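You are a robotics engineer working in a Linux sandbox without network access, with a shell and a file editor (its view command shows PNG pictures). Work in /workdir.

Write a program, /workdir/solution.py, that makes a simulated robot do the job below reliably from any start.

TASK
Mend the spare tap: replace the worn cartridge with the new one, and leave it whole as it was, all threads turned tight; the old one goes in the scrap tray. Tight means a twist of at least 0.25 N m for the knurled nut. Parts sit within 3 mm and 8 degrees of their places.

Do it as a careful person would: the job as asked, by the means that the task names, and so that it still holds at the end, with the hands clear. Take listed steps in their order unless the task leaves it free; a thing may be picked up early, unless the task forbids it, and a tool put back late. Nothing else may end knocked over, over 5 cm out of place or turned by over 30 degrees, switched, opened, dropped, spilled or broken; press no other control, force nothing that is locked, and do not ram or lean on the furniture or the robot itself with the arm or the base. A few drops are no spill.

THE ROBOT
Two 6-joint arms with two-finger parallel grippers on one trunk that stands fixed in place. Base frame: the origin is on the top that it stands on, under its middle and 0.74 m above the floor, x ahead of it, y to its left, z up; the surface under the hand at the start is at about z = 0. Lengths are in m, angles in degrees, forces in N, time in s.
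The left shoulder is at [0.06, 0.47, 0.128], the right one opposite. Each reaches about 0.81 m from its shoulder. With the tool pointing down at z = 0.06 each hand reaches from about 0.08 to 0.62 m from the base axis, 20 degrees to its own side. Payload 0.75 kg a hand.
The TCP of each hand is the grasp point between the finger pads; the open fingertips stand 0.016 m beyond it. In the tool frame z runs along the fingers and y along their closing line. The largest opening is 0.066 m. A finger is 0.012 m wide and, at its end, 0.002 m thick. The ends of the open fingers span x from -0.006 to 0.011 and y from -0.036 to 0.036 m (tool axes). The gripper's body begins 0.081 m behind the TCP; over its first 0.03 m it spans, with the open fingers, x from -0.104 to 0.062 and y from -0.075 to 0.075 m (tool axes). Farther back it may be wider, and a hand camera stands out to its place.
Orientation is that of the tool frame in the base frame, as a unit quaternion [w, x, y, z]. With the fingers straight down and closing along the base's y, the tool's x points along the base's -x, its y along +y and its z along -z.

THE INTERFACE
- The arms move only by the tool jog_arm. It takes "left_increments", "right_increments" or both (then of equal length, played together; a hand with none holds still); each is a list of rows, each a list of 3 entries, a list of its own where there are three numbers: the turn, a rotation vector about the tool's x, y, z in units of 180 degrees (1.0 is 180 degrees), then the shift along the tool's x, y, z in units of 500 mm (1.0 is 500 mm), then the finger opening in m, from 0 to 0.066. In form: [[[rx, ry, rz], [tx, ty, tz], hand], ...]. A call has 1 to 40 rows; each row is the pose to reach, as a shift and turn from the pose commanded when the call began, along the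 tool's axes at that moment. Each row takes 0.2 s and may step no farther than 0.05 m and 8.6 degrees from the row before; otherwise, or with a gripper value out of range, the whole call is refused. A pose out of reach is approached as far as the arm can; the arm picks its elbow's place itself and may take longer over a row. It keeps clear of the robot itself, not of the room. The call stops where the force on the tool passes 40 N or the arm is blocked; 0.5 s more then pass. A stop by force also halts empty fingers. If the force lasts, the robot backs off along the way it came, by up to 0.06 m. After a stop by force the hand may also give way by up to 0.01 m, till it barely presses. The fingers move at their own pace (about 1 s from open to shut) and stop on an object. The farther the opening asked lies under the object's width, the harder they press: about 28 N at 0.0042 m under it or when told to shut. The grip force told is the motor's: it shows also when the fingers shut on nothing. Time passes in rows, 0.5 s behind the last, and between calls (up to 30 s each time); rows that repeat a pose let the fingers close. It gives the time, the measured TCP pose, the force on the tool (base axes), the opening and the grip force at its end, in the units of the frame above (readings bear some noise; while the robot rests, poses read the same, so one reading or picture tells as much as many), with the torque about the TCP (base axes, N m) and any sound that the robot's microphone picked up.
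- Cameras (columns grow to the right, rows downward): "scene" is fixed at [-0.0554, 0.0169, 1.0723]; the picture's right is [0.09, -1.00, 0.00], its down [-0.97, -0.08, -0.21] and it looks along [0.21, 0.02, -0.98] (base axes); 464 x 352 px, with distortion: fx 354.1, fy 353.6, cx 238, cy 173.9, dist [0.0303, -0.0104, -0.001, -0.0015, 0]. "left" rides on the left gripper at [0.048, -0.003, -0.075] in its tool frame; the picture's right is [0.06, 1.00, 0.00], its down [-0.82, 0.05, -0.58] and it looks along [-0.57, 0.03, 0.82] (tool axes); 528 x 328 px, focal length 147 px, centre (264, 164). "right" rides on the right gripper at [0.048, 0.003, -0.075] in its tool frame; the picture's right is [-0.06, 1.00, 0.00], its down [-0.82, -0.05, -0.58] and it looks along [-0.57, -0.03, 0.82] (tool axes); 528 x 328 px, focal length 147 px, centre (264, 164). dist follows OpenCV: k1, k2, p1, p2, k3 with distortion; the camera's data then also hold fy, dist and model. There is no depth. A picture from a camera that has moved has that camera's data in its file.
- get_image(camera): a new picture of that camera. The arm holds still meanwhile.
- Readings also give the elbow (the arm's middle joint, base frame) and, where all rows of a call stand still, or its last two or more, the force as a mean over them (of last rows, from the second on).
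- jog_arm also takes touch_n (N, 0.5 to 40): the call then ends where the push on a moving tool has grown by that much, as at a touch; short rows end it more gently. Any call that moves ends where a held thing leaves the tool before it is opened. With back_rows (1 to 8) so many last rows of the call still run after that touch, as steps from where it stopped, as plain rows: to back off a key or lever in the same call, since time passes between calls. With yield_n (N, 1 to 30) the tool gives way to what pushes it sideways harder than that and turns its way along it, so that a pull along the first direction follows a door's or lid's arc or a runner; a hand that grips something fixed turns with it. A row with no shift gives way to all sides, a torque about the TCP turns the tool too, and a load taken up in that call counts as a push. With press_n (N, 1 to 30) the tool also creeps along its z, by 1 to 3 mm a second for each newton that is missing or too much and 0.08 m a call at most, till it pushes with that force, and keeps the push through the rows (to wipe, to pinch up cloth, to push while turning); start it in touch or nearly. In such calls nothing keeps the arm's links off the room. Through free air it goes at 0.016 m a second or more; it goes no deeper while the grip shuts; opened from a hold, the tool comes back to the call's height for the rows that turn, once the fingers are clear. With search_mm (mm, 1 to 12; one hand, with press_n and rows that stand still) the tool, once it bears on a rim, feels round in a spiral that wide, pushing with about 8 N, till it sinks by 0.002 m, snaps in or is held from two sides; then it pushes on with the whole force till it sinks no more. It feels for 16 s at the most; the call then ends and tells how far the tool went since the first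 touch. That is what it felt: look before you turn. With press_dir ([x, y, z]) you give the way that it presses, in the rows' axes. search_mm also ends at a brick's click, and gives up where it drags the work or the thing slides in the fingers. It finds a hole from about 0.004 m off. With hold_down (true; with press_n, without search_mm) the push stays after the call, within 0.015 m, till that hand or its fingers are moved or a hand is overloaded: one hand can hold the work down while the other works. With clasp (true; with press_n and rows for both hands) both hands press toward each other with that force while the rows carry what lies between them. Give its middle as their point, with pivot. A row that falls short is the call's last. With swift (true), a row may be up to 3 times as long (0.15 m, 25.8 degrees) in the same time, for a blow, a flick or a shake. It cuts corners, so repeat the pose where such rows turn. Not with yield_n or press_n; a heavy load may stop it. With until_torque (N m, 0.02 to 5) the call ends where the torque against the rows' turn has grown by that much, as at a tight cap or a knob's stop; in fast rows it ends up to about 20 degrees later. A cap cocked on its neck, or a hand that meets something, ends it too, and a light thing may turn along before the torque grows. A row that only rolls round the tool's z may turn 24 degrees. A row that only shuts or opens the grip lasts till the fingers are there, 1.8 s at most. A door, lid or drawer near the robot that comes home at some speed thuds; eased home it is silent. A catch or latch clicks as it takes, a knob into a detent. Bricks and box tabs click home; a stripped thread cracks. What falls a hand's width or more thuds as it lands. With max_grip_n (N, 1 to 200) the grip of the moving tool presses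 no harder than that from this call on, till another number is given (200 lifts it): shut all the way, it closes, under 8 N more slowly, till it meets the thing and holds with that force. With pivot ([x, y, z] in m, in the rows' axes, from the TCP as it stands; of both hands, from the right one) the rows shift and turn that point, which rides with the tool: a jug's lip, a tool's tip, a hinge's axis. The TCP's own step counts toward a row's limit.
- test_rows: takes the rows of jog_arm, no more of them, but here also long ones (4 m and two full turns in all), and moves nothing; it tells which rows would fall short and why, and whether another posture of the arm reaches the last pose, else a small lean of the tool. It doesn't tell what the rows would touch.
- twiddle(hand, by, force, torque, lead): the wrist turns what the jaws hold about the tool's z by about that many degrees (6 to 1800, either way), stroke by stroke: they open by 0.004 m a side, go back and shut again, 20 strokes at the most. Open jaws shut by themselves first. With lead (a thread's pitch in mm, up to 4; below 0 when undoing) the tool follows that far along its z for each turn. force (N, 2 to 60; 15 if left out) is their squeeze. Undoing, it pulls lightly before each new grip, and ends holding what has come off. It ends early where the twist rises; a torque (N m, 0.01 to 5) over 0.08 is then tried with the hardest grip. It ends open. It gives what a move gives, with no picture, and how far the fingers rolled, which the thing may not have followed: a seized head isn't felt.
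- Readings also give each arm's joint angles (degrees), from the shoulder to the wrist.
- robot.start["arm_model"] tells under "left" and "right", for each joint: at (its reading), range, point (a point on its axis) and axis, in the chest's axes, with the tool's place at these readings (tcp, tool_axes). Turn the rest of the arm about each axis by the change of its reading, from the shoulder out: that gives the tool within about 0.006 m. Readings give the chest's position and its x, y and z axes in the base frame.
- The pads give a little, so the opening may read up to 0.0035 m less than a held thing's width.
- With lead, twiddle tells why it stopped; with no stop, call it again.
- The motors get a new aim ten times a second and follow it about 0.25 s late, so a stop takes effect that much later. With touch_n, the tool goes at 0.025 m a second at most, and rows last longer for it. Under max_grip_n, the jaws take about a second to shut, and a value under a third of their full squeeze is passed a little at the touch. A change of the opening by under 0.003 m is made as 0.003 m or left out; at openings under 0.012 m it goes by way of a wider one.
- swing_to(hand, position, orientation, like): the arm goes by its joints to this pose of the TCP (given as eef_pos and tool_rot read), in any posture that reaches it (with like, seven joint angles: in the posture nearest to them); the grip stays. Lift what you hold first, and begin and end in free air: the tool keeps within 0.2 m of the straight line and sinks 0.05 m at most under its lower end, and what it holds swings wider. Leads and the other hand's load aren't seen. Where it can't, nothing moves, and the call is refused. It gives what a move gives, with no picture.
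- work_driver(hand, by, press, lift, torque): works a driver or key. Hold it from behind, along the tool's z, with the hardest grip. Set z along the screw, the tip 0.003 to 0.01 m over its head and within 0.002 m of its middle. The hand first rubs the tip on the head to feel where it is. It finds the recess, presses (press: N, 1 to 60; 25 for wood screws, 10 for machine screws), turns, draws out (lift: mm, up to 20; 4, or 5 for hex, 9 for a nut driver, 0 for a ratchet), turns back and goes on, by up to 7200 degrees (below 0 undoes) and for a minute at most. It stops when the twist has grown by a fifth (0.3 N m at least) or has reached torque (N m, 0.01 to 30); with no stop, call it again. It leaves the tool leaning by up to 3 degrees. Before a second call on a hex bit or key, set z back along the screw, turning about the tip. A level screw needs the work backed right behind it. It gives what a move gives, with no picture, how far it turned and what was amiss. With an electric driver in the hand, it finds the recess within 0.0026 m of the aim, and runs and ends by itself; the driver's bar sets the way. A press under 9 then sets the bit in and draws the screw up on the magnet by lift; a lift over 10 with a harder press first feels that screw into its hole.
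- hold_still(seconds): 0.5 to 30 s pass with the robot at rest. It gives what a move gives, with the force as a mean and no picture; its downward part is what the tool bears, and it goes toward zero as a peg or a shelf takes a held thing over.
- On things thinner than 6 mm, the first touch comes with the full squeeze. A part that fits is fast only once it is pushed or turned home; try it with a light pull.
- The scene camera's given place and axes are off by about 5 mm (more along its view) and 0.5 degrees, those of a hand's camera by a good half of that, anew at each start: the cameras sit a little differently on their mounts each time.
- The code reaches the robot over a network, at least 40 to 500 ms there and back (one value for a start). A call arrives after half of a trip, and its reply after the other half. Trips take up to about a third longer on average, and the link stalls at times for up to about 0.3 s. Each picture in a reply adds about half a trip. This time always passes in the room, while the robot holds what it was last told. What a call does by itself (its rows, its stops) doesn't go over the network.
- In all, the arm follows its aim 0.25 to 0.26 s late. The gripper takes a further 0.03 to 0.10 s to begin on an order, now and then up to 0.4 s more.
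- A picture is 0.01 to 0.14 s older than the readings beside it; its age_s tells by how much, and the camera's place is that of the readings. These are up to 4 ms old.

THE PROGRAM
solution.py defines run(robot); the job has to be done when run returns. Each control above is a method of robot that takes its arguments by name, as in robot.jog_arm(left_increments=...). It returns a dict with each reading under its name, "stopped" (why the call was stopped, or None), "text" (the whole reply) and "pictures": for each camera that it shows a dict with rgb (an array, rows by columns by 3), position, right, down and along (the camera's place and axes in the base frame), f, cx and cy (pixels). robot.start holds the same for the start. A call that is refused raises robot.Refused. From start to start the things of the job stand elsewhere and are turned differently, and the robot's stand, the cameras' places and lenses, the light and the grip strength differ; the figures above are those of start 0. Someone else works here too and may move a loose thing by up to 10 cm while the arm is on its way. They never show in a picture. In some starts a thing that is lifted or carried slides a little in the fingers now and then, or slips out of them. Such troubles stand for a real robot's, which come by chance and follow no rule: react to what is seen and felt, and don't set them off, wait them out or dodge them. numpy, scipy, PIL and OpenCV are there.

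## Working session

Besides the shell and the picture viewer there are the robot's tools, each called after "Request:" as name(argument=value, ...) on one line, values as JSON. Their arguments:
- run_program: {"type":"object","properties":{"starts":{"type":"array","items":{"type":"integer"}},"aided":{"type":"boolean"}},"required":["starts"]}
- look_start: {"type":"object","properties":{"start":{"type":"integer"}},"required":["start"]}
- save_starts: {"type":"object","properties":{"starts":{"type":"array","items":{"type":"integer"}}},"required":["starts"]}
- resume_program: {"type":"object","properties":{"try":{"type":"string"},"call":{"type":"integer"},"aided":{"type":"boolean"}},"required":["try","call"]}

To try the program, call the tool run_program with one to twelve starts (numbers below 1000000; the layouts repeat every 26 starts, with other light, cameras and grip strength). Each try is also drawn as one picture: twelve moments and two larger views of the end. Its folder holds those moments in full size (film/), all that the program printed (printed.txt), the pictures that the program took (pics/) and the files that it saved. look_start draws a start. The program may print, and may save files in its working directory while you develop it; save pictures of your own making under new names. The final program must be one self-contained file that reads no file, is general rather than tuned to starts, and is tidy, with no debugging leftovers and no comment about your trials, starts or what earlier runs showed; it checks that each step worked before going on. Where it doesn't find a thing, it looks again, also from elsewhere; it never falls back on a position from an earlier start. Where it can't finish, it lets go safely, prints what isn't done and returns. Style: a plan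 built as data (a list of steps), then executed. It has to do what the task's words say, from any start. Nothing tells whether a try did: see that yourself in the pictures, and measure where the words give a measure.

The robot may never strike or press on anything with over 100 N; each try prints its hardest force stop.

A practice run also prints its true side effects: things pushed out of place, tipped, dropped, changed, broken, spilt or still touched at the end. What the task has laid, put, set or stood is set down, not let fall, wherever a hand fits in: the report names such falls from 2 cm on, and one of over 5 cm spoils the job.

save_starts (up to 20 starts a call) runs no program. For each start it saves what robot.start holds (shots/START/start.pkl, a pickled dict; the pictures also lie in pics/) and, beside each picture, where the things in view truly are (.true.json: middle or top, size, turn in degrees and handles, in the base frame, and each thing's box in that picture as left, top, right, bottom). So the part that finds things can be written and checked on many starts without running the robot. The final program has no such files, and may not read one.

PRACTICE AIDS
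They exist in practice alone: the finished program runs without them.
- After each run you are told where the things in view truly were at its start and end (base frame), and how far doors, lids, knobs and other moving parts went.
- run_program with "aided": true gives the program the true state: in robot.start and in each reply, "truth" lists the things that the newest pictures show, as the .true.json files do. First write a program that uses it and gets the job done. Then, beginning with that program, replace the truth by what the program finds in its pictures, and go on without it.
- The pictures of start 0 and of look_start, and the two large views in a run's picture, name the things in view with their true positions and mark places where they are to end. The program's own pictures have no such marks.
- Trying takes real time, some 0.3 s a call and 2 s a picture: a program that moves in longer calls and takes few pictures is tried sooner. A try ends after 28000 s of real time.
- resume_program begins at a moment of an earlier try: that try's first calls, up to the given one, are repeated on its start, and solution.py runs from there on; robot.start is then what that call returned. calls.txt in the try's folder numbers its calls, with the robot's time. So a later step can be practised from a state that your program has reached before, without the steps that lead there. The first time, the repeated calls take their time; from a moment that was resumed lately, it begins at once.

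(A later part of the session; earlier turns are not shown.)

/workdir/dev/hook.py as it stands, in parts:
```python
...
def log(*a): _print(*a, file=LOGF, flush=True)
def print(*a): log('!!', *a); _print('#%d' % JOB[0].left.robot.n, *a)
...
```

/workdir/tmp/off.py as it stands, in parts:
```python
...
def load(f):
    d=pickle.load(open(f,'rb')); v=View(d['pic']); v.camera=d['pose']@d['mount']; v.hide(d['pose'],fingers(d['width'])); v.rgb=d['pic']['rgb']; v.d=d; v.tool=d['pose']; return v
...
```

View /workdir/runs/032_start62/film.png

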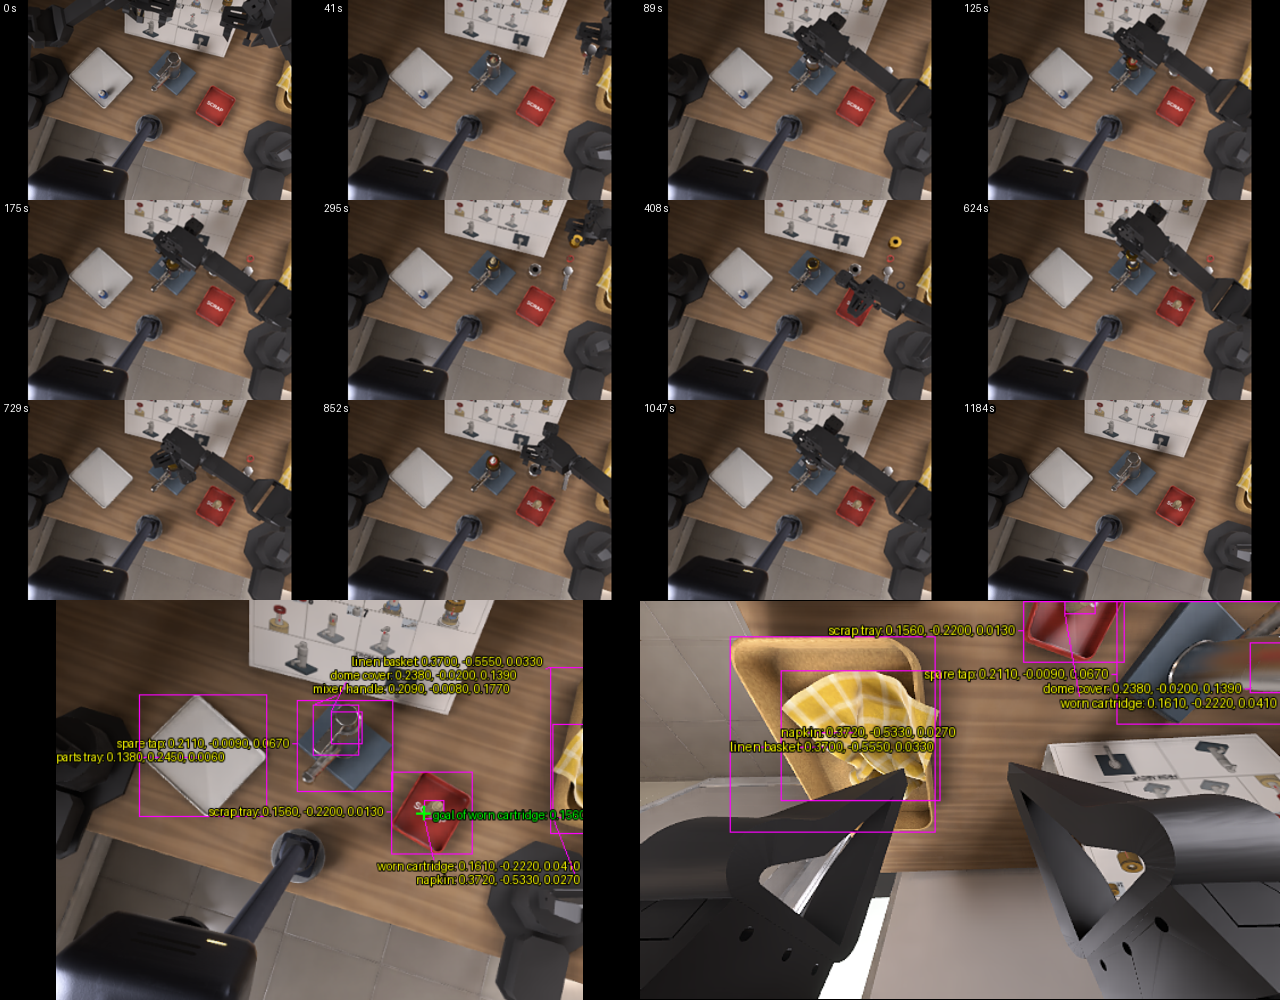

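```bash
cd /workdir && cat runs/032_start62/printed.txt | tail; grep -n "^== step" runs/032_start62/log.txt | cut -c1-80; ./lg 032_start62 tap,cover,ring 660 740
```

```text
#818 put on the dome cover: the dome cover does not go on
END 993 clock 1184
1:== step 0 at call 0: find the tap
11:== step 1 at call 8: look for room on the table
18:== step 2 at call 14: take off the mixer handle
73:== step 3 at call 52: take off the dome cover
131:== step 4 at call 101: take off the limiter ring
183:== step 5 at call 144: undo the knurled nut
229:== step 6 at call 187: take off the knurled nut
285:== step 7 at call 234: take off the thrust washer
335:== step 8 at call 275: put the worn cartridge in the scrap tray
405:== step 9 at call 331: find the new cartridge
440:== step 10 at call 345: put in the new cartridge
508:== step 11 at call 394: put on the thrust washer
635:== step 12 at call 490: put on the knurled nut
702:== step 13 at call 539: turn the knurled nut tight
754:== step 14 at call 586: put on the limiter ring
866:== step 15 at call 672: put on the dome cover
1173:== step 16 at call 919: push the dome cover home
1204:== step 17 at call 947: put on the mixer handle
 #660 832s r [240.1 -16.2 178.2] yaw -26.1 lean [-1.9 -5.3] F [2.7, 4.6, 2.9] Tz 0.0 w 27.1 g 32.6
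 #661 833s r [240.1 -17.0 174.8] yaw -26.2 lean [-1.9 -5.3] F [2.9, 5.2, 0.6] Tz 0.0 w 27.1 g 33.0
 #662 834s r [241.6 -17.1 172.4] yaw -26.2 lean [-1.8 -4.9] F [2.8, 7.0, 2.3] Tz 0.0 w 27.1 g 33.1
 #663 834s r [241.0 -16.7 168.7] yaw -26.2 lean [-2.0 -4.9] F [2.8, 5.8, 2.2] Tz 0.02 w 27.1 g 33.2
 #664 835s r [240.9 -16.4 166.2] yaw -26.3 lean [-2.0 -4.9] F [2.7, 6.3, 1.9] Tz 0.02 w 27.1 g 33.2
 #665 836s r [240.8 -16.5 164.9] yaw -26.3 lean [-2.0 -4.9] F [3.3, 6.7, 1.2] Tz -0.04 w 27.1 g 32.9
 #666 837s r [240.8 -16.6 163.5] yaw -26.3 lean [-2.4 -4.8] F [3.8, 8.1, 4.1] Tz 0.02 w 27.1 g 32.4
 < seat True
 > release right
 #667 838s r [240.1 -17.4 163.4] yaw -25.8 lean [-2.0 -5.0] F [0.9, 1.9, 0.0] Tz -0.01 w 48.1 g 0.1
 #668 840s r [239.4 -19.1 167.1] yaw -25.7 lean [-1.5 -5.3] F [-0.6, -2.9, -2.5] Tz 0.0 w 48.1 g 0.1
 #669 841s r [239.9 -19.6 234.9] yaw -26.0 lean [-2.7 -4.8] F [-2.0, -6.3, -2.9] Tz 0.01 w 48.1 g 0.0
 > check_top right
 > see_tap right
 #670 842s r [234.8 -14.6 240.8] yaw -26.2 lean [-0.4 -0.5] F [-3.5, -6.3, -3.8] Tz 0.04 w 48.1 g 0.1
 #671 843s r [238.5 -13.7 225.0] yaw -26.1 lean [0.4 0.3] F [1.9, 3.1, 1.0] Tz -0.01 w 48.1 g 0.1
 #672 look tap [211, -9, 67] y-113.0 t0; ring [237, -20, 152] y-114.0 t0; cover [288, -179, 24] y-88.0 t0
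 fit_tap 0.64 [237.2 -12.6 -1.2] yaw -25.9 lean [0.0 0.4] top [236.0 -12.6 148.8] armlean [-0.7 1.7]
== step 15 at call 672: put on the dome cover
 > fetch right dome cover
 > find_loose right dome cover
 #673 846s r [287.3 -171.5 241.1] yaw -0.3 lean [0.2 -0.2] F [2.4, 3.4, 1.3] Tz 0.02 w 66.0 g 0.0
 #674 848s r [286.7 -174.9 126.0] yaw 0.2 lean [-0.8 0.3] F [0.3, -0.1, 1.5] Tz 0.02 w 66.0 g 0.1
 #675 look tap [211, -9, 67] y-113.0 t0; cover [288, -179, 24] y-88.0 t0
 fit_loose 0.61 [287.9 -174.0 -3.6] yaw 0.0 lean [-0.3 -0.5]
 > pick right dome cover
 > grasps right dome cover
 < grasps [(0, 0), (-15, 0), (15, 0), (-60, 0)]
 #676 849s r [288.3 -176.4 121.0] yaw 0.1 lean [0.4 -0.2] F [-2.5, -4.2, -1.5] Tz -0.01 w 66.0 g 0.0
 #677 850s r [292.5 -172.0 92.3] yaw 0.1 lean [-0.4 0.4] F [0.4, 0.4, 1.2] Tz -0.03 w 66.0 g 0.0
 #678 look tap [211, -9, 67] y-113.0 t0; cover [288, -179, 24] y-88.0 t0
 fit_loose 0.62 [288.4 -173.0 -4.3] yaw 0.0 lean [-0.8 0.3]
 > take right dome cover
 #679 852s r [292.6 -172.9 79.7] yaw -0.1 lean [-0.1 0.2] F [-0.7, 0.4, 1.1] Tz -0.02 w 66.0 g 0.1
 #680 852s r [292.0 -173.7 68.5] yaw -0.2 lean [-0.1 0.2] F [0.6, 0.6, 2.2] Tz -0.01 w 66.0 g 0.0
 #681 853s r [291.0 -173.4 56.2] yaw -0.2 lean [-0.2 -0.0] F [0.4, 0.5, 2.2] Tz -0.01 w 66.0 g 0.0
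 #682 854s r [291.4 -172.9 44.9] yaw 0.0 lean [0.1 -0.4] F [0.5, 1.1, 2.3] Tz -0.02 w 66.0 g 0.0
 #683 855s r [290.4 -172.4 34.2] yaw 0.0 lean [0.1 0.2] F [0.9, 1.0, 2.0] Tz -0.05 w 66.0 g 0.1
 #684 856s r [290.7 -172.1 26.9] yaw 0.1 lean [0.0 -0.2] F [1.1, 0.5, 2.2] Tz -0.01 w 66.0 g 0.0
 #685 857s r [289.9 -173.2 23.2] yaw 0.1 lean [0.1 -0.2] F [0.7, 0.5, 2.8] Tz 0.01 w 66.0 g 0.0
 #686 858s r [290.3 -172.9 20.0] yaw 0.1 lean [0.1 -0.3] F [-0.2, 0.5, 0.8] Tz 0.01 w 66.0 g 0.1
 #687 859s r [292.4 -172.9 17.5] yaw -0.1 lean [0.0 0.5] F [1.1, 0.3, 1.1] Tz -0.02 w 66.0 g 0.2
 #688 860s r [291.7 -172.9 15.9] yaw -0.1 lean [0.0 0.3] F [0.3, 0.8, 12.1] Tz 0.0 w 66.0 g 0.1
 #689 861s r [291.7 -172.9 15.9] yaw -0.1 lean [-0.1 0.3] F [0.4, 1.3, 8.9] Tz 0.0 w 66.0 g 0.0
 #690 862s r [291.7 -173.0 16.0] yaw 0.0 lean [-0.1 0.3] F [1.2, 2.6, 5.6] Tz 0.01 w 65.8 g 0.0
 #691 863s r [291.1 -173.4 15.9] yaw 0.2 lean [0.1 0.1] F [0.2, 2.4, -0.5] Tz 0.02 w 66.0 g 0.0
 #692 865s r [290.7 -173.7 15.8] yaw -0.1 lean [0.1 0.1] F [0.7, 1.0, 1.1] Tz -0.03 w 52.0 g 33.2
 #693 866s r [287.5 -178.9 57.2] yaw -0.2 lean [1.6 -0.7] F [0.7, -0.4, -3.6] Tz -0.02 w 52.0 g 32.9
 < fetch True
 > aim right dome cover
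 #694 870s r [236.4 -15.2 248.6] yaw -25.3 lean [-0.9 0.6] F [-2.3, -5.7, -4.2] Tz -0.02 w 52.0 g 32.4
 #695 871s r [237.6 -12.1 233.4] yaw -26.1 lean [-0.0 0.2] F [0.0, 1.5, 1.9] Tz 0.04 w 52.0 g 32.7
 #696 look tap [211, -9, 67] y-113.0 t0; cover [235, -17, 241] y-113.0 t0
 fit_held 0.32 [233.6 -9.7 215.6] yaw -26.0 lean [-0.8 -0.6]
 > seat right dome cover
 #697 872s r [237.7 -12.0 212.0] yaw -26.2 lean [0.9 -0.3] F [1.0, 6.7, 1.7] Tz 0.03 w 52.0 g 32.6
 #698 873s r [238.1 -11.5 196.4] yaw -26.2 lean [1.1 -0.2] F [2.9, 7.2, 1.8] Tz 0.03 w 52.0 g 32.2
 #699 874s r [238.1 -13.5 185.4] yaw -26.2 lean [0.4 -0.1] F [3.2, 8.0, 1.5] Tz 0.0 w 52.0 g 32.8
 #700 875s r [237.7 -14.3 178.8] yaw -26.1 lean [0.2 -0.1] F [2.4, 7.3, 1.4] Tz 0.02 w 52.0 g 32.7
 #701 876s r [238.2 -14.0 176.3] yaw -26.1 lean [0.1 -0.1] F [3.0, 5.9, 0.6] Tz -0.01 w 52.0 g 32.7
 #702 877s r [238.1 -14.1 172.3] yaw -26.1 lean [0.2 -0.1] F [2.7, 7.9, 1.7] Tz -0.02 w 52.0 g 32.5
 #703 878s r [237.3 -14.0 169.8] yaw -26.1 lean [0.1 -0.3] F [2.4, 6.2, 1.2] Tz 0.01 w 52.0 g 32.6
 #704 879s r [237.1 -13.4 167.3] yaw -26.1 lean [-0.0 -0.3] F [1.8, 6.1, 1.5] Tz 0.01 w 52.0 g 33.6
 #705 880s r [237.3 -13.0 167.2] yaw -26.1 lean [-0.1 -0.3] F [1.9, 5.5, 0.9] Tz -0.03 w 52.0 g 32.5
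 #706 881s r [237.1 -13.8 163.6] yaw -26.1 lean [-0.0 -0.3] F [1.9, 5.5, 1.6] Tz -0.01 w 52.0 g 32.9
 #707 882s r [237.3 -13.6 163.3] yaw -26.1 lean [-0.2 -0.1] F [2.5, 4.1, 3.3] Tz -0.01 w 52.0 g 32.9
 #708 882s r [237.4 -13.5 163.4] yaw -26.1 lean [-0.4 0.0] F [1.1, 4.1, 5.8] Tz -0.04 w 52.0 g 33.2
 < seat False
 #709 883s r [236.6 -15.0 163.9] yaw -26.1 lean [-0.1 -0.2] F [-0.9, -2.2, -2.7] Tz 0.0 w 52.0 g 32.9
 #710 884s r [237.0 -14.3 172.2] yaw -26.1 lean [-0.3 -0.1] F [-0.7, -2.4, -2.4] Tz 0.0 w 52.0 g 32.8
 #711 885s r [237.1 -14.2 181.0] yaw -26.1 lean [-0.3 0.0] F [-0.6, -3.7, -3.4] Tz 0.01 w 52.0 g 32.3
 #712 887s r [237.5 -13.0 233.5] yaw -26.0 lean [-1.2 0.3] F [-2.0, -6.0, -3.2] Tz -0.01 w 52.0 g 32.8
 > aim right dome cover
 #713 888s r [237.0 -14.0 240.3] yaw -26.0 lean [-0.1 -0.2] F [-2.0, -5.6, -4.2] Tz -0.02 w 52.0 g 32.7
 #714 889s r [239.0 -12.6 227.4] yaw -26.0 lean [0.4 0.1] F [2.2, 3.4, 1.9] Tz -0.01 w 52.0 g 33.2
 #715 look tap [211, -9, 67] y-113.0 t0; cover [237, -17, 235] y-113.0 t1
 fit_held 0.34 [234.9 -9.9 209.3] yaw -25.8 lean [-0.3 -0.7]
 > seat right dome cover
 #716 890s r [238.7 -12.6 207.6] yaw -25.9 lean [1.3 -0.2] F [2.9, 7.5, 2.6] Tz 0.01 w 52.0 g 33.0
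 #717 891s r [237.3 -12.6 195.8] yaw -26.4 lean [0.7 -0.2] F [2.9, 7.1, 2.3] Tz 0.02 w 52.0 g 32.8
 #718 892s r [236.7 -12.3 185.3] yaw -26.1 lean [0.2 -0.1] F [2.4, 7.3, 0.5] Tz 0.0 w 52.0 g 32.6
 #719 893s r [236.8 -12.6 176.8] yaw -26.1 lean [0.2 -0.1] F [3.1, 6.9, 1.0] Tz -0.01 w 52.0 g 32.8
 #720 894s r [236.6 -12.5 174.5] yaw -26.1 lean [0.2 -0.1] F [3.0, 7.1, 1.5] Tz -0.02 w 52.0 g 33.1
 #721 895s r [235.5 -12.6 172.4] yaw -26.0 lean [0.1 -0.1] F [2.6, 7.2, 0.5] Tz 0.0 w 52.0 g 32.7
 #722 896s r [235.4 -13.2 167.7] yaw -26.0 lean [0.2 -0.1] F [2.9, 7.3, 1.4] Tz 0.01 w 52.0 g 32.9
 #723 897s r [235.7 -13.0 166.9] yaw -25.9 lean [0.2 0.0] F [2.8, 6.1, 0.4] Tz 0.02 w 52.0 g 32.7
 #724 898s r [235.6 -13.7 164.5] yaw -26.0 lean [0.4 0.1] F [2.5, 6.1, 1.2] Tz 0.02 w 52.0 g 32.4
 #725 899s r [235.8 -13.1 163.9] yaw -26.0 lean [0.2 0.1] F [2.6, 5.3, 1.3] Tz 0.0 w 52.0 g 33.0
 #726 900s r [235.8 -12.9 163.3] yaw -26.0 lean [-0.2 0.3] F [2.3, 5.2, 3.4] Tz 0.0 w 52.0 g 32.9
 #727 900s r [235.8 -13.0 163.5] yaw -25.9 lean [-0.6 0.7] F [0.7, 2.8, 6.2] Tz -0.07 w 52.0 g 33.0
 < seat False
 #728 902s r [235.1 -14.3 163.3] yaw -26.0 lean [-0.3 0.5] F [-0.3, -3.2, -1.8] Tz 0.01 w 52.0 g 32.6
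 #729 902s r [235.7 -13.2 173.0] yaw -25.9 lean [-0.5 0.6] F [-1.8, -3.6, -2.1] Tz 0.0 w 52.0 g 32.9
 #730 903s r [235.6 -13.3 180.2] yaw -26.0 lean [-0.5 0.6] F [-1.1, -3.9, -2.7] Tz -0.01 w 52.0 g 32.8
 #731 905s r [235.3 -13.6 232.7] yaw -26.0 lean [-1.1 0.8] F [-2.3, -6.5, -3.5] Tz 0.0 w 52.0 g 33.4
 > aim right dome cover
 #732 906s r [237.2 -13.0 240.8] yaw -26.1 lean [-0.1 0.4] F [-2.6, -6.9, -3.9] Tz 0.02 w 52.0 g 33.1
 #733 907s r [238.2 -12.5 230.2] yaw -26.1 lean [0.5 0.1] F [1.2, 2.0, 2.6] Tz 0.01 w 52.0 g 32.8
 #734 look tap [211, -9, 67] y-113.0 t0; cover [236, -18, 238] y-113.0 t1
 fit_held 0.38 [233.8 -10.5 212.4] yaw -25.9 lean [-0.2 -0.7]
 > seat right dome cover
 #735 908s r [239.0 -11.3 210.1] yaw -26.1 lean [1.0 -0.4] F [3.4, 6.9, 1.5] Tz -0.02 w 52.0 g 33.0
 #736 910s r [240.2 -13.8 195.8] yaw -25.6 lean [0.7 -0.5] F [3.2, 8.2, 2.2] Tz 0.0 w 52.0 g 32.8
 #737 910s r [240.6 -15.2 184.6] yaw -26.1 lean [0.2 -0.1] F [3.1, 6.6, 1.1] Tz -0.01 w 52.0 g 33.0
 #738 911s r [239.1 -14.8 177.6] yaw -26.1 lean [0.3 -0.0] F [2.6, 5.3, 1.5] Tz 0.04 w 52.0 g 32.4
 #739 912s r [238.6 -14.1 176.3] yaw -26.1 lean [0.1 -0.1] F [2.6, 6.0, 1.1] Tz -0.03 w 52.0 g 32.8
 #740 913s r [238.0 -13.6 175.0] yaw -26.1 lean [-0.1 0.1] F [2.5, 5.6, 1.1] Tz 0.0 w 52.0 g 32.7
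```

```bash
cd /workdir && cat > ev <<'EOF'
#!/bin/bash
# ev RUN: per try, the calls per step, the seat results, the weak fits and all mishaps
python3 - "$@" <<'P'
import sys,re,glob
for d in sorted(glob.glob('/workdir/runs/%s*'%sys.argv[1])):
    out=[];n=0;step=None;cur=[]
    for l in open(d+'/log.txt'):
        m=re.match(r'\s*#(\d+)',l)
        if m: n=int(m.group(1))
        m=re.match(r'== step (\d+) at call (\d+)',l)
        if m: out.append('\n  ' * 0 + '|%s@%s'%m.groups()); continue
        if l.startswith('!!'): out.append('#%d!%s'%(n,l.split(': ',1)[-1].strip()))
        if '< seat False' in l: out.append('MISS#%d'%n)
        m=re.match(r'\s+(fit_\w+|rib_of) ([\d.]+)',l)
        if m and len(sys.argv)>2 and (m.group(1)!='fit_tap'): out.append('%s%s'%(m.group(1)[4],m.group(2)[1:]))
        if 'tint' in l: out.append(l.strip().replace(' ',''))
        if 'stopped' in l and 'torque' not in l: out.append('STOP#%d'%n)
    print(d.split('/')[-1],' '.join(out),'END',n)
P
EOF
chmod +x ev; ./ev 032 f; cat tmp/off.py; sed -n 1,60p tmp/p5.py
```

```text
032_start62 |0@0 |1@8 |2@14 h.62 |3@52 h.60 |4@101 h.92 |5@144 |6@187 h.74 |7@234 h.65 |8@275 h.46 l.57 |9@331 l.65 |10@345 l.63 o.24 l.78 h.84 |11@394 l.00 l.85 h.78 MISS#433 h.70 MISS#454 h.71 tint-0.017 |12@490 l.66 l.61 h.45 |13@539 |14@586 l.61 l.66 h.70 MISS#622 h.66 MISS#643 h.67 |15@672 l.61 l.62 h.32 MISS#708 h.34 MISS#727 h.38 MISS#747 h.36 MISS#766 h.42 MISS#787 h.58 #818!the dome cover does not go on l.60 l.62 h.58 MISS#855 h.61 MISS#876 h.61 |16@919 |17@947 l.72 l.85 h.68 STOP#983 END 993
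032_start63 |0@0 |1@8 |2@14 h.88 |3@53 h.72 |4@102 h.66 |5@144 |6@187 h.56 |7@230 h.62 |8@271 h.69 l.73 |9@325 l.55 |10@339 l.60 o.21 l.74 h.81 |11@384 l.80 l.67 h.81 tint-0.016 |12@436 l.75 l.65 h.75 |13@483 |14@537 l.91 l.91 h.72 |15@581 l.83 l.78 h.63 |16@645 |17@669 l.89 l.84 h.59 STOP#703 END 713
032_start64 |0@0 |1@8 |2@14 h.77 |3@52 h.55 |4@100 h.73 |5@139 |6@181 h.81 |7@227 h.78 |8@268 h.63 l.81 |9@321 l.65 |10@335 l.64 o.28 l.74 h.84 |11@388 l.92 l.83 h.79 tint-0.024 |12@440 l.66 l.74 h.60 |13@488 |14@536 l.88 l.88 h.45 |15@583 l.87 l.89 h.66 |16@646 |17@669 l.87 l.96 h.56 STOP#704 END 724
import sys, pickle, glob, json, time
from PIL import Image
for _f in sorted(glob.glob('/workdir/src/*.py')): exec(open(_f).read())
np.set_printoptions(precision=2,suppress=True,linewidth=220,floatmode='fixed',sign=' ')
def qpose(rd,h):
    q=rd[h+'_tool_rot']; return pose(Rotation.from_quat([q[1],q[2],q[3],q[0]]).as_matrix(),rd[h+'_eef_pos'])
def overlay(v,rgb,items,s=3,box=(150,10,380,230),title=''):
    im=((rgb/255.)**.7*255).astype(np.uint8); im=cv2.resize(im,None,fx=s,fy=s,interpolation=cv2.INTER_CUBIC)
    for place,solids in items:
      P,px,nr,ct=v.edges(place,solids)
      if not len(P): continue
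      ms,ws=v.nearest_edge(px,nr,ct,1.5)
      for q,m,w in zip(px,ms,ws):
        c=(0,255,0) if w>.25 and abs(m)<.5 else (255,255,0) if w>.25 and abs(m)<1 else (255,0,255)
        cv2.circle(im,tuple(np.round(((q+.5)*s-.5)*8).astype(int)),7,c,-1,cv2.LINE_AA,3)
    im=np.ascontiguousarray(im[box[1]*s:box[3]*s,box[0]*s:box[2]*s]); cv2.putText(im,title,(3,14),0,.5,(0,255,255),1); return im
def grid(ims,n,out='/workdir/tmp/a.png'):
    h=max(i.shape[0] for i in ims); w=max(i.shape[1] for i in ims)
    W=np.zeros((h*((len(ims)+n-1)//n),w*n,3),np.uint8)
    for k,i in enumerate(ims): W[k//n*h:k//n*h+i.shape[0],k%n*w:k%n*w+i.shape[1]]=i
    Image.fromarray(W).save(out)
def start_truth(s):
    T={}
    for f in glob.glob(f'/workdir/shots/{s%26}/pics/*.true.json'):
        for t in json.load(open(f))['things']:
            if 'centre' in t: T[t['name']]=t
    y=T['spare tap']['yaw']+90; a=np.array(T['spare tap']['centre'][:2])+.03*np.array([np.cos(np.radians(y)),np.sin(np.radians(y))])
    P={k:standing([*t['centre'][:2],0],t.get('yaw',0)+90) for k,t in T.items()}; P['tap']=standing([*a,0],y); return P
def load(f):
    d=pickle.load(open(f,'rb')); v=View(d['pic']); v.camera=d['pose']@d['mount']; v.hide(d['pose'],fingers(d['width'])); v.rgb=d['pic']['rgb']; v.d=d; v.tool=d['pose']; return v
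def looks(run,s): return sorted(glob.glob(f'/workdir/runs/{run:03d}_start{s}/v*.pkl'))
exec(open('/workdir/tmp/p3.py').read().split("def one")[0])
import collections
# support of the top part's edges when it is there, and of the next part's when it is not
res=collections.defaultdict(list); ORDER=[NEW,WASHER,NUT,RING,DOME,HANDLE]
for d in sorted(glob.glob('/workdir/runs/030_start*')):
    F=pickle.load(open(d+'/fits.pkl','rb'))
    for f in F:
        if f[1]!='fit_tap' or f[3]<.55: continue
        v=load(d+'/v%03d.pkl'%f[0]); st=v.d['state']
        if st[v.d['side']]['part']: continue
        m=[PARTS[x] for x in st['mounted']]
        for tag,mm in ('there',m),('absent',m+ORDER[len(m):len(m)+1]):
            if not mm or (tag=='absent' and len(m)==6): continue
            s=only(tap_model(mm),mm[-1].solids[0].name)
            res[mm[-1].solids[0].name,tag].append(v.fit(f[2],s,[.0005]*3+[.1,.1,3],carried(f[2],UP*.15),reaches=(2,1.5)).support)
for k in sorted(res): print(k,len(res[k]),np.percentile(res[k],[0,10,50,90,100]))
```

```bash
cd /workdir && ./lg 032_start62 tap,washer 394 490 | cut -c1-200; grep -n "stopped" runs/032_start63/log.txt | cut -c1-400 | tail -3
```

```text
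 #394 look tap [211, -9, 67] y-113.0 t0
 fit_tap 0.83 [236.8 -23.2 -4.4] yaw -23.3 lean [-0.1 -0.1] top [237.2 -23.5 145.6] armlean [-1.5 3.0]
== step 11 at call 394: put on the thrust washer
 > see_tap right
 #395 496s l [300.8 391.4 291.3] yaw -0.4 lean [1.9 -0.2] F [2.5, -1.3, 0.1] Tz -0.02 w 28.8 g 0.1
 #396 497s l [298.9 391.8 281.2] yaw 0.2 lean [0.2 -0.2] F [1.9, -1.8, 2.4] Tz -0.03 w 28.8 g 0.0
 #397 501s r [237.7 -24.3 237.2] yaw -23.2 lean [0.3 0.3] F [-1.6, -5.5, -3.0] Tz 0.0 w 38.5 g 0.2
 #398 502s r [238.6 -22.2 228.9] yaw -23.2 lean [0.2 0.3] F [1.5, 3.9, 2.9] Tz 0.01 w 38.5 g 0.0
 #399 look tap [211, -9, 67] y-113.0 t0; washer [291, -372, 2] y-88.0 t0
 fit_tap 0.72 [236.5 -14.2 -1.2] yaw -26.0 lean [-0.0 -0.1] top [236.6 -14.2 148.8] armlean [-1.2 1.8]
 > fetch right thrust washer
 > find_loose right thrust washer
 #400 506s r [288.5 -370.8 158.1] yaw -0.2 lean [-0.5 -0.9] F [1.9, 1.8, 1.1] Tz 0.01 w 66.0 g 0.0
 #401 507s r [290.5 -372.1 123.3] yaw -0.3 lean [-0.6 0.7] F [0.2, -0.2, 2.7] Tz -0.03 w 66.0 g 0.1
 #402 look tap [211, -9, 67] y-113.0 t0; washer [291, -372, 2] y-88.0 t0
 fit_loose 1.00 [293.4 -374.6 -5.0] yaw -0.2 lean [0.1 0.0]
 > pick right thrust washer
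 > grasps right thrust washer
 < grasps [(0, 0), (-15, 0), (15, 0), (-30, 0)]
 #403 509s r [293.1 -374.7 118.6] yaw 0.1 lean [0.2 -0.4] F [-2.4, -0.8, -1.2] Tz -0.02 w 52.0 g 0.1
 #404 510s r [301.3 -372.4 48.3] yaw 0.1 lean [-0.1 0.6] F [0.3, 0.3, 1.4] Tz 0.0 w 52.0 g 0.1
 #405 look tap [211, -9, 67] y-113.0 t0; washer [291, -372, 2] y-88.0 t0
 fit_loose 0.85 [292.2 -371.6 -2.0] yaw -0.0 lean [0.3 -0.4]
 > take right thrust washer
 #406 511s r [296.3 -372.8 37.3] yaw 0.1 lean [0.0 0.1] F [0.8, -0.3, 1.2] Tz 0.01 w 52.0 g 0.0
 #407 512s r [295.3 -371.7 29.0] yaw 0.1 lean [0.0 0.1] F [0.7, -0.2, 1.7] Tz -0.01 w 52.0 g 0.0
 #408 513s r [294.8 -371.9 25.3] yaw -0.1 lean [-0.1 -0.3] F [0.4, -0.8, 0.4] Tz -0.03 w 52.0 g 0.0
 #409 514s r [294.7 -371.6 22.5] yaw -0.2 lean [0.1 -0.4] F [0.7, -0.5, 1.6] Tz -0.04 w 52.0 g 0.1
 #410 515s r [295.2 -371.6 20.1] yaw -0.0 lean [-0.1 -0.2] F [0.6, 0.2, 2.2] Tz 0.0 w 52.0 g 0.0
 #411 516s r [294.9 -371.5 17.2] yaw -0.0 lean [-0.1 -0.1] F [0.1, 0.6, 1.9] Tz -0.01 w 52.0 g 0.1
 #412 517s r [294.9 -371.5 16.7] yaw -0.1 lean [-0.1 -0.1] F [-3.4, -0.3, 15.6] Tz -0.04 w 52.0 g 0.0
 #413 518s r [294.9 -371.5 16.7] yaw -0.1 lean [-0.1 -0.1] F [-2.8, -0.9, 12.2] Tz -0.09 w 52.0 g 0.2
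 #414 519s r [294.9 -371.4 16.9] yaw -0.1 lean [-0.1 -0.1] F [1.5, 0.6, 4.6] Tz -0.04 w 52.0 g 0.0
 #415 520s r [294.1 -372.5 16.7] yaw -0.1 lean [0.0 -0.4] F [1.8, 1.0, 2.1] Tz -0.01 w 31.6 g 33.2
 #416 522s r [288.4 -374.7 61.0] yaw -0.0 lean [0.4 -1.2] F [0.4, 1.0, -2.6] Tz 0.0 w 31.6 g 33.2
 < fetch True
 > aim right thrust washer
 #417 526s r [240.9 -15.2 242.4] yaw -25.5 lean [0.1 0.2] F [-1.9, -5.7, -3.7] Tz 0.03 w 31.6 g 33.1
 #418 527s r [240.8 -12.2 221.3] yaw -26.4 lean [0.8 -0.3] F [3.2, 6.7, 2.2] Tz 0.0 w 31.5 g 33.7
 #419 look tap [211, -9, 67] y-113.0 t0; washer [240, -18, 206] y-113.0 t2
 fit_held 0.78 [239.9 -12.6 197.8] yaw -26.2 lean [4.0 3.8]
 > seat right thrust washer
 #420 529s r [236.9 -14.0 207.9] yaw -26.2 lean [-1.8 -3.1] F [3.0, 7.2, 2.4] Tz -0.02 w 31.5 g 32.5
 #421 530s r [236.8 -14.1 199.1] yaw -26.2 lean [-2.6 -3.9] F [2.7, 7.2, 1.7] Tz 0.01 w 31.6 g 32.8
 #422 530s r [237.5 -14.3 197.0] yaw -26.2 lean [-2.7 -3.8] F [2.8, 6.1, 1.9] Tz 0.02 w 31.6 g 32.8
 #423 532s r [237.8 -15.1 193.4] yaw -26.2 lean [-2.6 -4.0] F [2.6, 6.9, 2.3] Tz 0.0 w 31.6 g 32.9
 #424 532s r [238.2 -14.4 191.5] yaw -26.2 lean [-2.8 -3.8] F [2.5, 6.6, 1.6] Tz 0.0 w 31.6 g 32.6
 #425 533s r [238.1 -14.5 187.8] yaw -26.2 lean [-2.8 -3.8] F [2.2, 6.5, 1.4] Tz 0.02 w 31.6 g 33.0
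 #426 534s r [238.0 -14.8 185.2] yaw -26.2 lean [-2.7 -3.9] F [2.4, 6.4, 1.9] Tz -0.02 w 31.6 g 32.8
 #427 535s r [238.2 -14.5 184.0] yaw -26.2 lean [-2.8 -3.9] F [2.0, 6.2, 1.7] Tz 0.0 w 31.6 g 32.8
 #428 536s r [238.2 -14.0 183.3] yaw -26.2 lean [-2.9 -3.9] F [2.6, 5.4, 2.0] Tz -0.01 w 31.6 g 32.9
 #429 537s r [237.8 -14.9 180.1] yaw -25.9 lean [-2.7 -4.1] F [2.2, 4.6, 0.7] Tz -0.01 w 31.6 g 32.9
 #430 538s r [238.0 -14.8 179.4] yaw -25.9 lean [-2.8 -3.9] F [2.7, 5.2, 1.2] Tz 0.04 w 31.6 g 33.0
 #431 539s r [237.9 -14.7 176.8] yaw -25.9 lean [-2.8 -3.9] F [1.2, 4.6, 1.1] Tz 0.02 w 31.6 g 33.3
 #432 540s r [238.1 -14.3 175.5] yaw -26.0 lean [-3.1 -3.9] F [1.7, 3.8, 2.4] Tz 0.02 w 31.6 g 32.3
 #433 541s r [238.3 -14.0 175.3] yaw -26.0 lean [-3.4 -3.7] F [2.6, 3.5, 7.2] Tz -0.01 w 31.6 g 32.8
 < seat False
 #434 542s r [237.8 -15.4 175.4] yaw -26.0 lean [-3.1 -3.9] F [-0.6, -0.7, -1.7] Tz -0.05 w 31.6 g 32.8
 #435 543s r [237.6 -15.4 182.9] yaw -25.9 lean [-3.0 -3.9] F [-1.4, -2.7, -2.1] Tz -0.03 w 31.6 g 33.0
 #436 544s r [237.8 -15.2 192.9] yaw -25.8 lean [-3.1 -3.7] F [-1.7, -4.4, -1.9] Tz 0.01 w 31.6 g 32.8
 #437 545s r [237.9 -14.0 230.8] yaw -26.1 lean [-3.7 -3.6] F [-2.9, -5.2, -3.4] Tz 0.01 w 31.6 g 32.7
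 > aim right thrust washer
 #438 546s r [237.0 -14.5 240.8] yaw -26.0 lean [-3.1 -4.1] F [-2.0, -6.2, -3.5] Tz -0.01 w 31.6 g 32.6
 #439 547s r [238.7 -12.6 228.6] yaw -26.2 lean [-3.2 -4.5] F [1.6, 3.1, 1.4] Tz -0.01 w 31.5 g 32.8
 #440 look tap [211, -9, 67] y-113.0 t0; washer [237, -18, 215] y-113.0 t5
 fit_held 0.70 [236.3 -12.0 205.9] yaw -26.1 lean [0.1 -0.4]
 > seat right thrust washer
 #441 548s r [238.3 -13.4 206.6] yaw -26.7 lean [-2.4 -5.0] F [3.4, 6.8, 2.3] Tz 0.01 w 31.5 g 32.8
 #442 549s r [236.7 -13.7 197.8] yaw -26.4 lean [-3.0 -4.5] F [3.4, 6.5, 2.5] Tz 0.04 w 31.5 g 33.3
 #443 550s r [236.2 -13.8 195.9] yaw -26.2 lean [-3.0 -4.5] F [2.6, 6.6, 2.2] Tz 0.04 w 31.6 g 33.2
 #444 551s r [235.9 -14.9 193.2] yaw -26.0 lean [-2.6 -4.6] F [3.2, 5.8, 1.9] Tz 0.01 w 31.6 g 32.4
 #445 552s r [235.8 -14.7 190.7] yaw -26.0 lean [-2.6 -4.6] F [3.3, 6.8, 2.7] Tz -0.03 w 31.6 g 33.5
 #446 553s r [235.8 -14.6 188.4] yaw -26.0 lean [-2.7 -4.4] F [2.2, 6.6, 2.2] Tz 0.0 w 31.6 g 32.9
 #447 554s r [235.7 -15.0 184.1] yaw -26.0 lean [-2.5 -4.6] F [2.9, 5.7, 2.0] Tz 0.0 w 31.6 g 33.0
 #448 555s r [235.9 -14.5 182.8] yaw -26.4 lean [-2.9 -4.5] F [2.4, 6.9, 1.7] Tz 0.0 w 31.6 g 32.8
 #449 556s r [236.0 -14.4 181.1] yaw -26.5 lean [-3.0 -4.5] F [3.4, 6.3, 2.8] Tz -0.01 w 31.6 g 33.1
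 #450 557s r [236.0 -14.4 180.6] yaw -26.2 lean [-3.0 -4.5] F [2.3, 4.9, 1.2] Tz 0.03 w 31.6 g 33.3
 #451 558s r [235.9 -14.5 177.8] yaw -26.4 lean [-3.0 -4.5] F [1.7, 5.5, 1.9] Tz -0.01 w 31.6 g 33.2
 #452 558s r [235.5 -14.8 175.5] yaw -26.2 lean [-3.0 -4.5] F [3.5, 5.1, 3.6] Tz 0.02 w 31.6 g 32.9
 #453 559s r [235.7 -14.5 175.5] yaw -26.2 lean [-3.3 -4.3] F [2.2, 4.5, 5.0] Tz -0.02 w 31.6 g 33.1
 #454 560s r [235.8 -14.3 175.6] yaw -26.4 lean [-3.6 -4.1] F [2.6, 2.9, 6.8] Tz -0.04 w 31.6 g 33.4
 < seat False
 #455 561s r [235.4 -15.2 175.6] yaw -26.2 lean [-3.4 -4.3] F [0.8, 0.5, 2.2] Tz 0.02 w 31.6 g 33.1
 #456 562s r [235.3 -15.6 182.5] yaw -26.1 lean [-3.2 -4.3] F [-1.2, -3.4, -2.2] Tz -0.01 w 31.6 g 32.7
 #457 563s r [235.2 -15.3 191.5] yaw -26.1 lean [-3.5 -4.2] F [-1.5, -3.8, -2.7] Tz 0.01 w 31.6 g 32.8
 #458 565s r [235.6 -14.8 231.5] yaw -26.3 lean [-3.8 -4.0] F [-3.5, -5.8, -3.3] Tz 0.0 w 31.6 g 33.2
 > aim right thrust washer
 #459 566s r [236.2 -13.6 239.3] yaw -26.0 lean [-3.5 -4.2] F [-1.6, -6.3, -2.7] Tz 0.0 w 31.6 g 33.0
 #460 566s r [236.4 -13.8 227.8] yaw -26.2 lean [-2.8 -4.4] F [1.3, 3.7, 2.1] Tz 0.02 w 31.5 g 32.4
 #461 look tap [211, -9, 67] y-113.0 t0; washer [235, -19, 214] y-113.0 t5
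 fit_held 0.71 [234.6 -13.0 205.3] yaw -26.1 lean [0.4 -0.2]
 > seat right thrust washer
 #462 568s r [239.1 -14.2 210.3] yaw -26.7 lean [-2.3 -4.6] F [2.7, 5.9, 3.4] Tz 0.02 w 31.6 g 32.9
 #463 569s r [239.4 -15.0 197.9] yaw -26.2 lean [-2.7 -4.4] F [1.8, 7.5, 1.6] Tz -0.02 w 31.5 g 33.0
 #464 570s r [238.8 -15.9 195.9] yaw -26.1 lean [-2.8 -4.4] F [2.1, 7.5, 2.1] Tz 0.01 w 31.6 g 33.0
 #465 571s r [239.0 -15.5 193.8] yaw -26.2 lean [-3.0 -4.5] F [3.3, 7.1, 2.0] Tz -0.01 w 31.6 g 33.0
 #466 572s r [238.3 -14.5 189.4] yaw -26.2 lean [-3.1 -4.7] F [2.7, 6.6, 2.1] Tz 0.01 w 31.6 g 32.6
 #467 572s r [237.7 -15.2 188.0] yaw -26.0 lean [-3.0 -4.7] F [2.6, 6.3, 1.9] Tz 0.01 w 31.6 g 32.9
 #468 573s r [237.2 -15.8 185.6] yaw -26.1 lean [-2.8 -4.9] F [2.4, 6.2, 1.1] Tz 0.0 w 31.6 g 33.0
 #469 574s r [237.5 -15.8 183.8] yaw -26.1 lean [-2.8 -4.9] F [2.7, 5.4, 1.9] Tz 0.03 w 31.6 g 33.2
 #470 575s r [237.8 -15.0 183.4] yaw -26.1 lean [-3.1 -4.6] F [3.1, 5.4, 1.0] Tz 0.04 w 31.6 g 33.0
 #471 576s r [238.2 -14.7 182.6] yaw -26.1 lean [-3.1 -4.6] F [1.8, 5.5, 1.9] Tz 0.03 w 31.6 g 32.7
 #472 577s r [238.1 -15.2 180.9] yaw -26.1 lean [-3.1 -4.6] F [1.9, 5.6, 1.3] Tz 0.02 w 31.5 g 33.1
 #473 578s r [238.0 -15.1 177.6] yaw -26.1 lean [-3.1 -4.6] F [2.4, 4.7, 1.2] Tz -0.01 w 31.6 g 33.0
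 #474 579s r [238.0 -15.2 175.6] yaw -26.1 lean [-3.1 -4.6] F [2.0, 4.9, 2.1] Tz 0.01 w 31.6 g 33.0
 #475 580s r [239.2 -15.6 172.1] yaw -26.4 lean [-3.1 -4.4] F [2.3, 5.4, 1.5] Tz -0.05 w 31.6 g 32.6
 #476 581s r [238.9 -16.2 167.7] yaw -26.4 lean [-3.0 -4.5] F [3.1, 6.4, 1.4] Tz 0.0 w 31.6 g 33.4
 #477 582s r [238.7 -16.1 165.6] yaw -26.4 lean [-3.1 -4.4] F [3.0, 6.2, 2.1] Tz 0.01 w 31.6 g 33.2
 #478 583s r [239.2 -15.5 162.3] yaw -26.5 lean [-3.3 -4.5] F [3.9, 4.3, 2.5] Tz 0.03 w 31.6 g 33.3
 #479 584s r [239.2 -15.0 161.4] yaw -26.6 lean [-3.4 -4.5] F [2.3, 4.2, 2.5] Tz 0.04 w 31.6 g 32.7
 #480 585s r [239.0 -15.7 157.5] yaw -26.7 lean [-3.6 -4.6] F [3.7, 4.2, 3.5] Tz 0.01 w 31.6 g 33.4
 #481 586s r [239.1 -15.8 157.6] yaw -26.5 lean [-3.6 -4.8] F [1.3, 0.6, 0.8] Tz -0.02 w 31.6 g 33.4
 #482 586s r [239.1 -15.7 157.5] yaw -26.5 lean [-3.6 -4.8] F [3.1, 4.1, 2.4] Tz 0.03 w 31.6 g 33.3
 #483 588s r [239.3 -15.6 157.5] yaw -26.6 lean [-3.7 -4.8] F [1.2, 0.8, 3.4] Tz 0.01 w 31.6 g 33.0
 #484 588s r [239.5 -15.3 157.1] yaw -26.6 lean [-3.9 -4.6] F [2.4, 0.9, 8.1] Tz 0.03 w 31.6 g 33.5
 < seat True
 > release right
 #485 589s r [239.5 -15.4 157.0] yaw -26.6 lean [-3.9 -4.6] F [1.3, 0.8, 5.1] Tz 0.02 w 31.6 g 32.9
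 #486 591s r [237.0 -13.6 156.3] yaw -26.4 lean [-4.2 -5.0] F [1.6, 3.4, 1.1] Tz 0.02 w 51.6 g 0.0
 #487 593s r [235.8 -16.1 226.1] yaw -26.3 lean [-4.2 -4.9] F [-1.2, -4.6, -3.3] Tz -0.03 w 51.6 g 0.1
 > check_top right
 > see_tap right
 #488 594s r [232.6 -13.1 243.5] yaw -25.9 lean [-0.6 0.0] F [-2.0, -5.8, -3.6] Tz 0.03 w 51.6 g 0.1
 #489 594s r [234.3 -12.3 232.9] yaw -26.1 lean [0.1 0.2] F [0.1, 1.5, 1.8] Tz -0.02 w 51.6 g 0.0
 #490 look tap [211, -9, 67] y-113.0 t0; washer [238, -19, 143] y-114.0 t0
 fit_tap 0.73 [236.4 -14.7 -1.0] yaw -26.1 lean [0.5 0.2] top [235.9 -13.5 149.0] armlean [-1.2 1.8]
 > has_washer
 < has_washer True
 tint -0.017
== step 12 at call 490: put on the knurled nut
 > fetch right knurled nut
 > find_loose right knurled nut
665:  #516 626s r [187.5 -49.1 136.3] yaw -37.4 lean [ 0.4 -0.3] F [0.6, 2.8, 3.9] Tz -0.19 w 45.6 g 31.6 {'until_torque': 0.12} ['stopped in row 34 (right hand): the torque grew by the amount asked; the commanded pose is now the measured one']
906:  #703 817s r [191.6 -49.5 184.8] yaw -2.1 lean [0.7 0.2] F [-0.7, -2.0, -2.2] Tz -0.05 w 36.7 g 32.8 {'press_n': 8.0, 'press_dir': [0.002471632166089036, 0.020117694688504918, 0.9997945635953698], 'search_mm': 4} ['the right tool went since the first touch: [0.0001, -0.0003, -0.0035]', 'stopped in row 3 (right hand): it sank and bears again, or is held from two sides; the commanded pose is no
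```

```bash
cd /workdir && cat tmp/p3.py | head -50; python3 - <<'EOF'
import pickle
d=pickle.load(open('/workdir/runs/032_start62/v419.pkl','rb'))
print(d['truth'])
EOF
```

```text
exec(open('/workdir/tmp/off.py').read())
from multiprocessing import Pool
PARTS = {p.name: p for p in STACK + [WORN, NEW]}; PARTS['loose'] = LOOSE_NUT
def jobs(run):
  for d in sorted(glob.glob(f'/workdir/runs/{run:03d}_start*')):
    F=pickle.load(open(d+'/fits.pkl','rb'))
    for a,b in zip(F,F[1:]):
        if a[1]=='fit_held' and b[1]=='fit_tap' and a[0]==b[0]: yield d,a[0]
def one(j):
    d,n=j; v=load(d+'/v%03d.pkl'%n); D=v.d; st=D['state']; arm=st[D['side']]; part=PARTS[arm['part']]
    T={t['name']:t for t in D['truth'] if 'centre' in t}
    y=np.radians(T['spare tap']['yaw']+90); u=np.array([np.cos(y),np.sin(y),0]); ax=np.array([*T['spare tap']['centre'][:2],0])+.03*u
    tr=(np.array(T[part.name]['centre'])-ax+(u*.001 if part is NEW else 0))*1000
    R=D['pose']; yw=yaw_of(R@inverse(pointing_down())); Q=turn(-UP*yw)[:3,:3]
    t=time.time(); h=fit_held(v,R,arm['hold'],part); t=time.time()-t; v.hide(h.pose,part.solids)
    tp=fit_tap(v,st['tap'],[PARTS[m] for m in st['mounted']],.006,rise=.003,lean=1)
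    mid=UP*part.height/2
    e=(carried(h.pose,mid)-carried(tp.pose,UP*.15)+UP*.15)*1000
    k=(carried(R@arm['hold'],mid)-carried(st['tap'],UP*.15)+UP*.15)*1000
    return part.name,'%s %d %s sup %.2f %.2f vis %s kin %s tilt %s fit %s dz tap %.1f  %.1fs'%(d[-2:],n,part.name[:7],h.support,tp.support,Q@(e-tr),Q@(k-tr),T[part.name].get('tilt'),(Q@lean_of(h.pose))[:2],(tp.pose-st['tap'])[2,3]*1000,t)
if __name__=='__main__':
    for r in sorted(Pool(4).map(one,list(jobs(30)))): print(r[1])
[{'name': 'spare tap', 'centre': [0.211, -0.009, 0.067], 'size': [0.15, 0.179, 0.133], 'yaw': -113.0, 'tilt': 0, 'foot_top_z': [0.0, 0.133]}, {'name': 'new cartridge', 'centre': [0.237, -0.021, 0.144], 'size': [0.03, 0.032, 0.074], 'yaw': -113.0, 'tilt': 0, 'foot_top_z': [0.107, 0.181]}, {'name': 'thrust washer', 'centre': [0.24, -0.018, 0.206], 'size': [0.032, 0.032, 0.004], 'yaw': -113.0, 'tilt': 2, 'foot_top_z': [0.204, 0.209]}, {'name': 'mixer handle', 'centre': [0.297, -0.306, 0.012], 'size': [0.038, 0.099, 0.024], 'yaw': -88.0, 'tilt': 0, 'foot_top_z': [0.0, 0.024]}, {'name': 'knurled nut', 'centre': [0.453, -0.305, 0.013], 'size': [0.046, 0.046, 0.025], 'yaw': -35.0, 'tilt': 0, 'foot_top_z': [0.0, 0.025]}, {'name': 'dome cover', 'centre': [0.288, -0.179, 0.024], 'size': [0.053, 0.053, 0.047], 'yaw': -88.0, 'tilt': 0, 'foot_top_z': [0.0, 0.047]}, {'name': 'worn cartridge', 'centre': [0.161, -0.222, 0.041], 'size': [0.03, 0.032, 0.074], 'yaw': -117.0, 'tilt': 0, 'foot_top_z': [0.004, 0.078]}, {'name': 'scrap tray', 'top': [0.156, -0.22, 0.004], 'size': [0.104, 0.124], 'yaw': -105.0}, {'name': 'leaflet', 'centre': [0.45, 0.011, 0.133], 'size': [0.42, 0.193, 0.265], 'yaw': -88.0, 'tilt': 0, 'foot_top_z': [0.0, 0.265]}, {'name': 'scrap tray', 'centre': [0.156, -0.22, 0.013], 'size': [0.11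, 0.13, 0.025], 'yaw': -105.0, 'tilt': 0, 'foot_top_z': [0.0, 0.025]}, {'name': 'parts tray', 'centre': [0.138, 0.245, 0.006], 'size': [0.2, 0.17, 0.012], 'yaw': -115.0, 'tilt': 0, 'foot_top_z': [0.0, 0.012]}]
```

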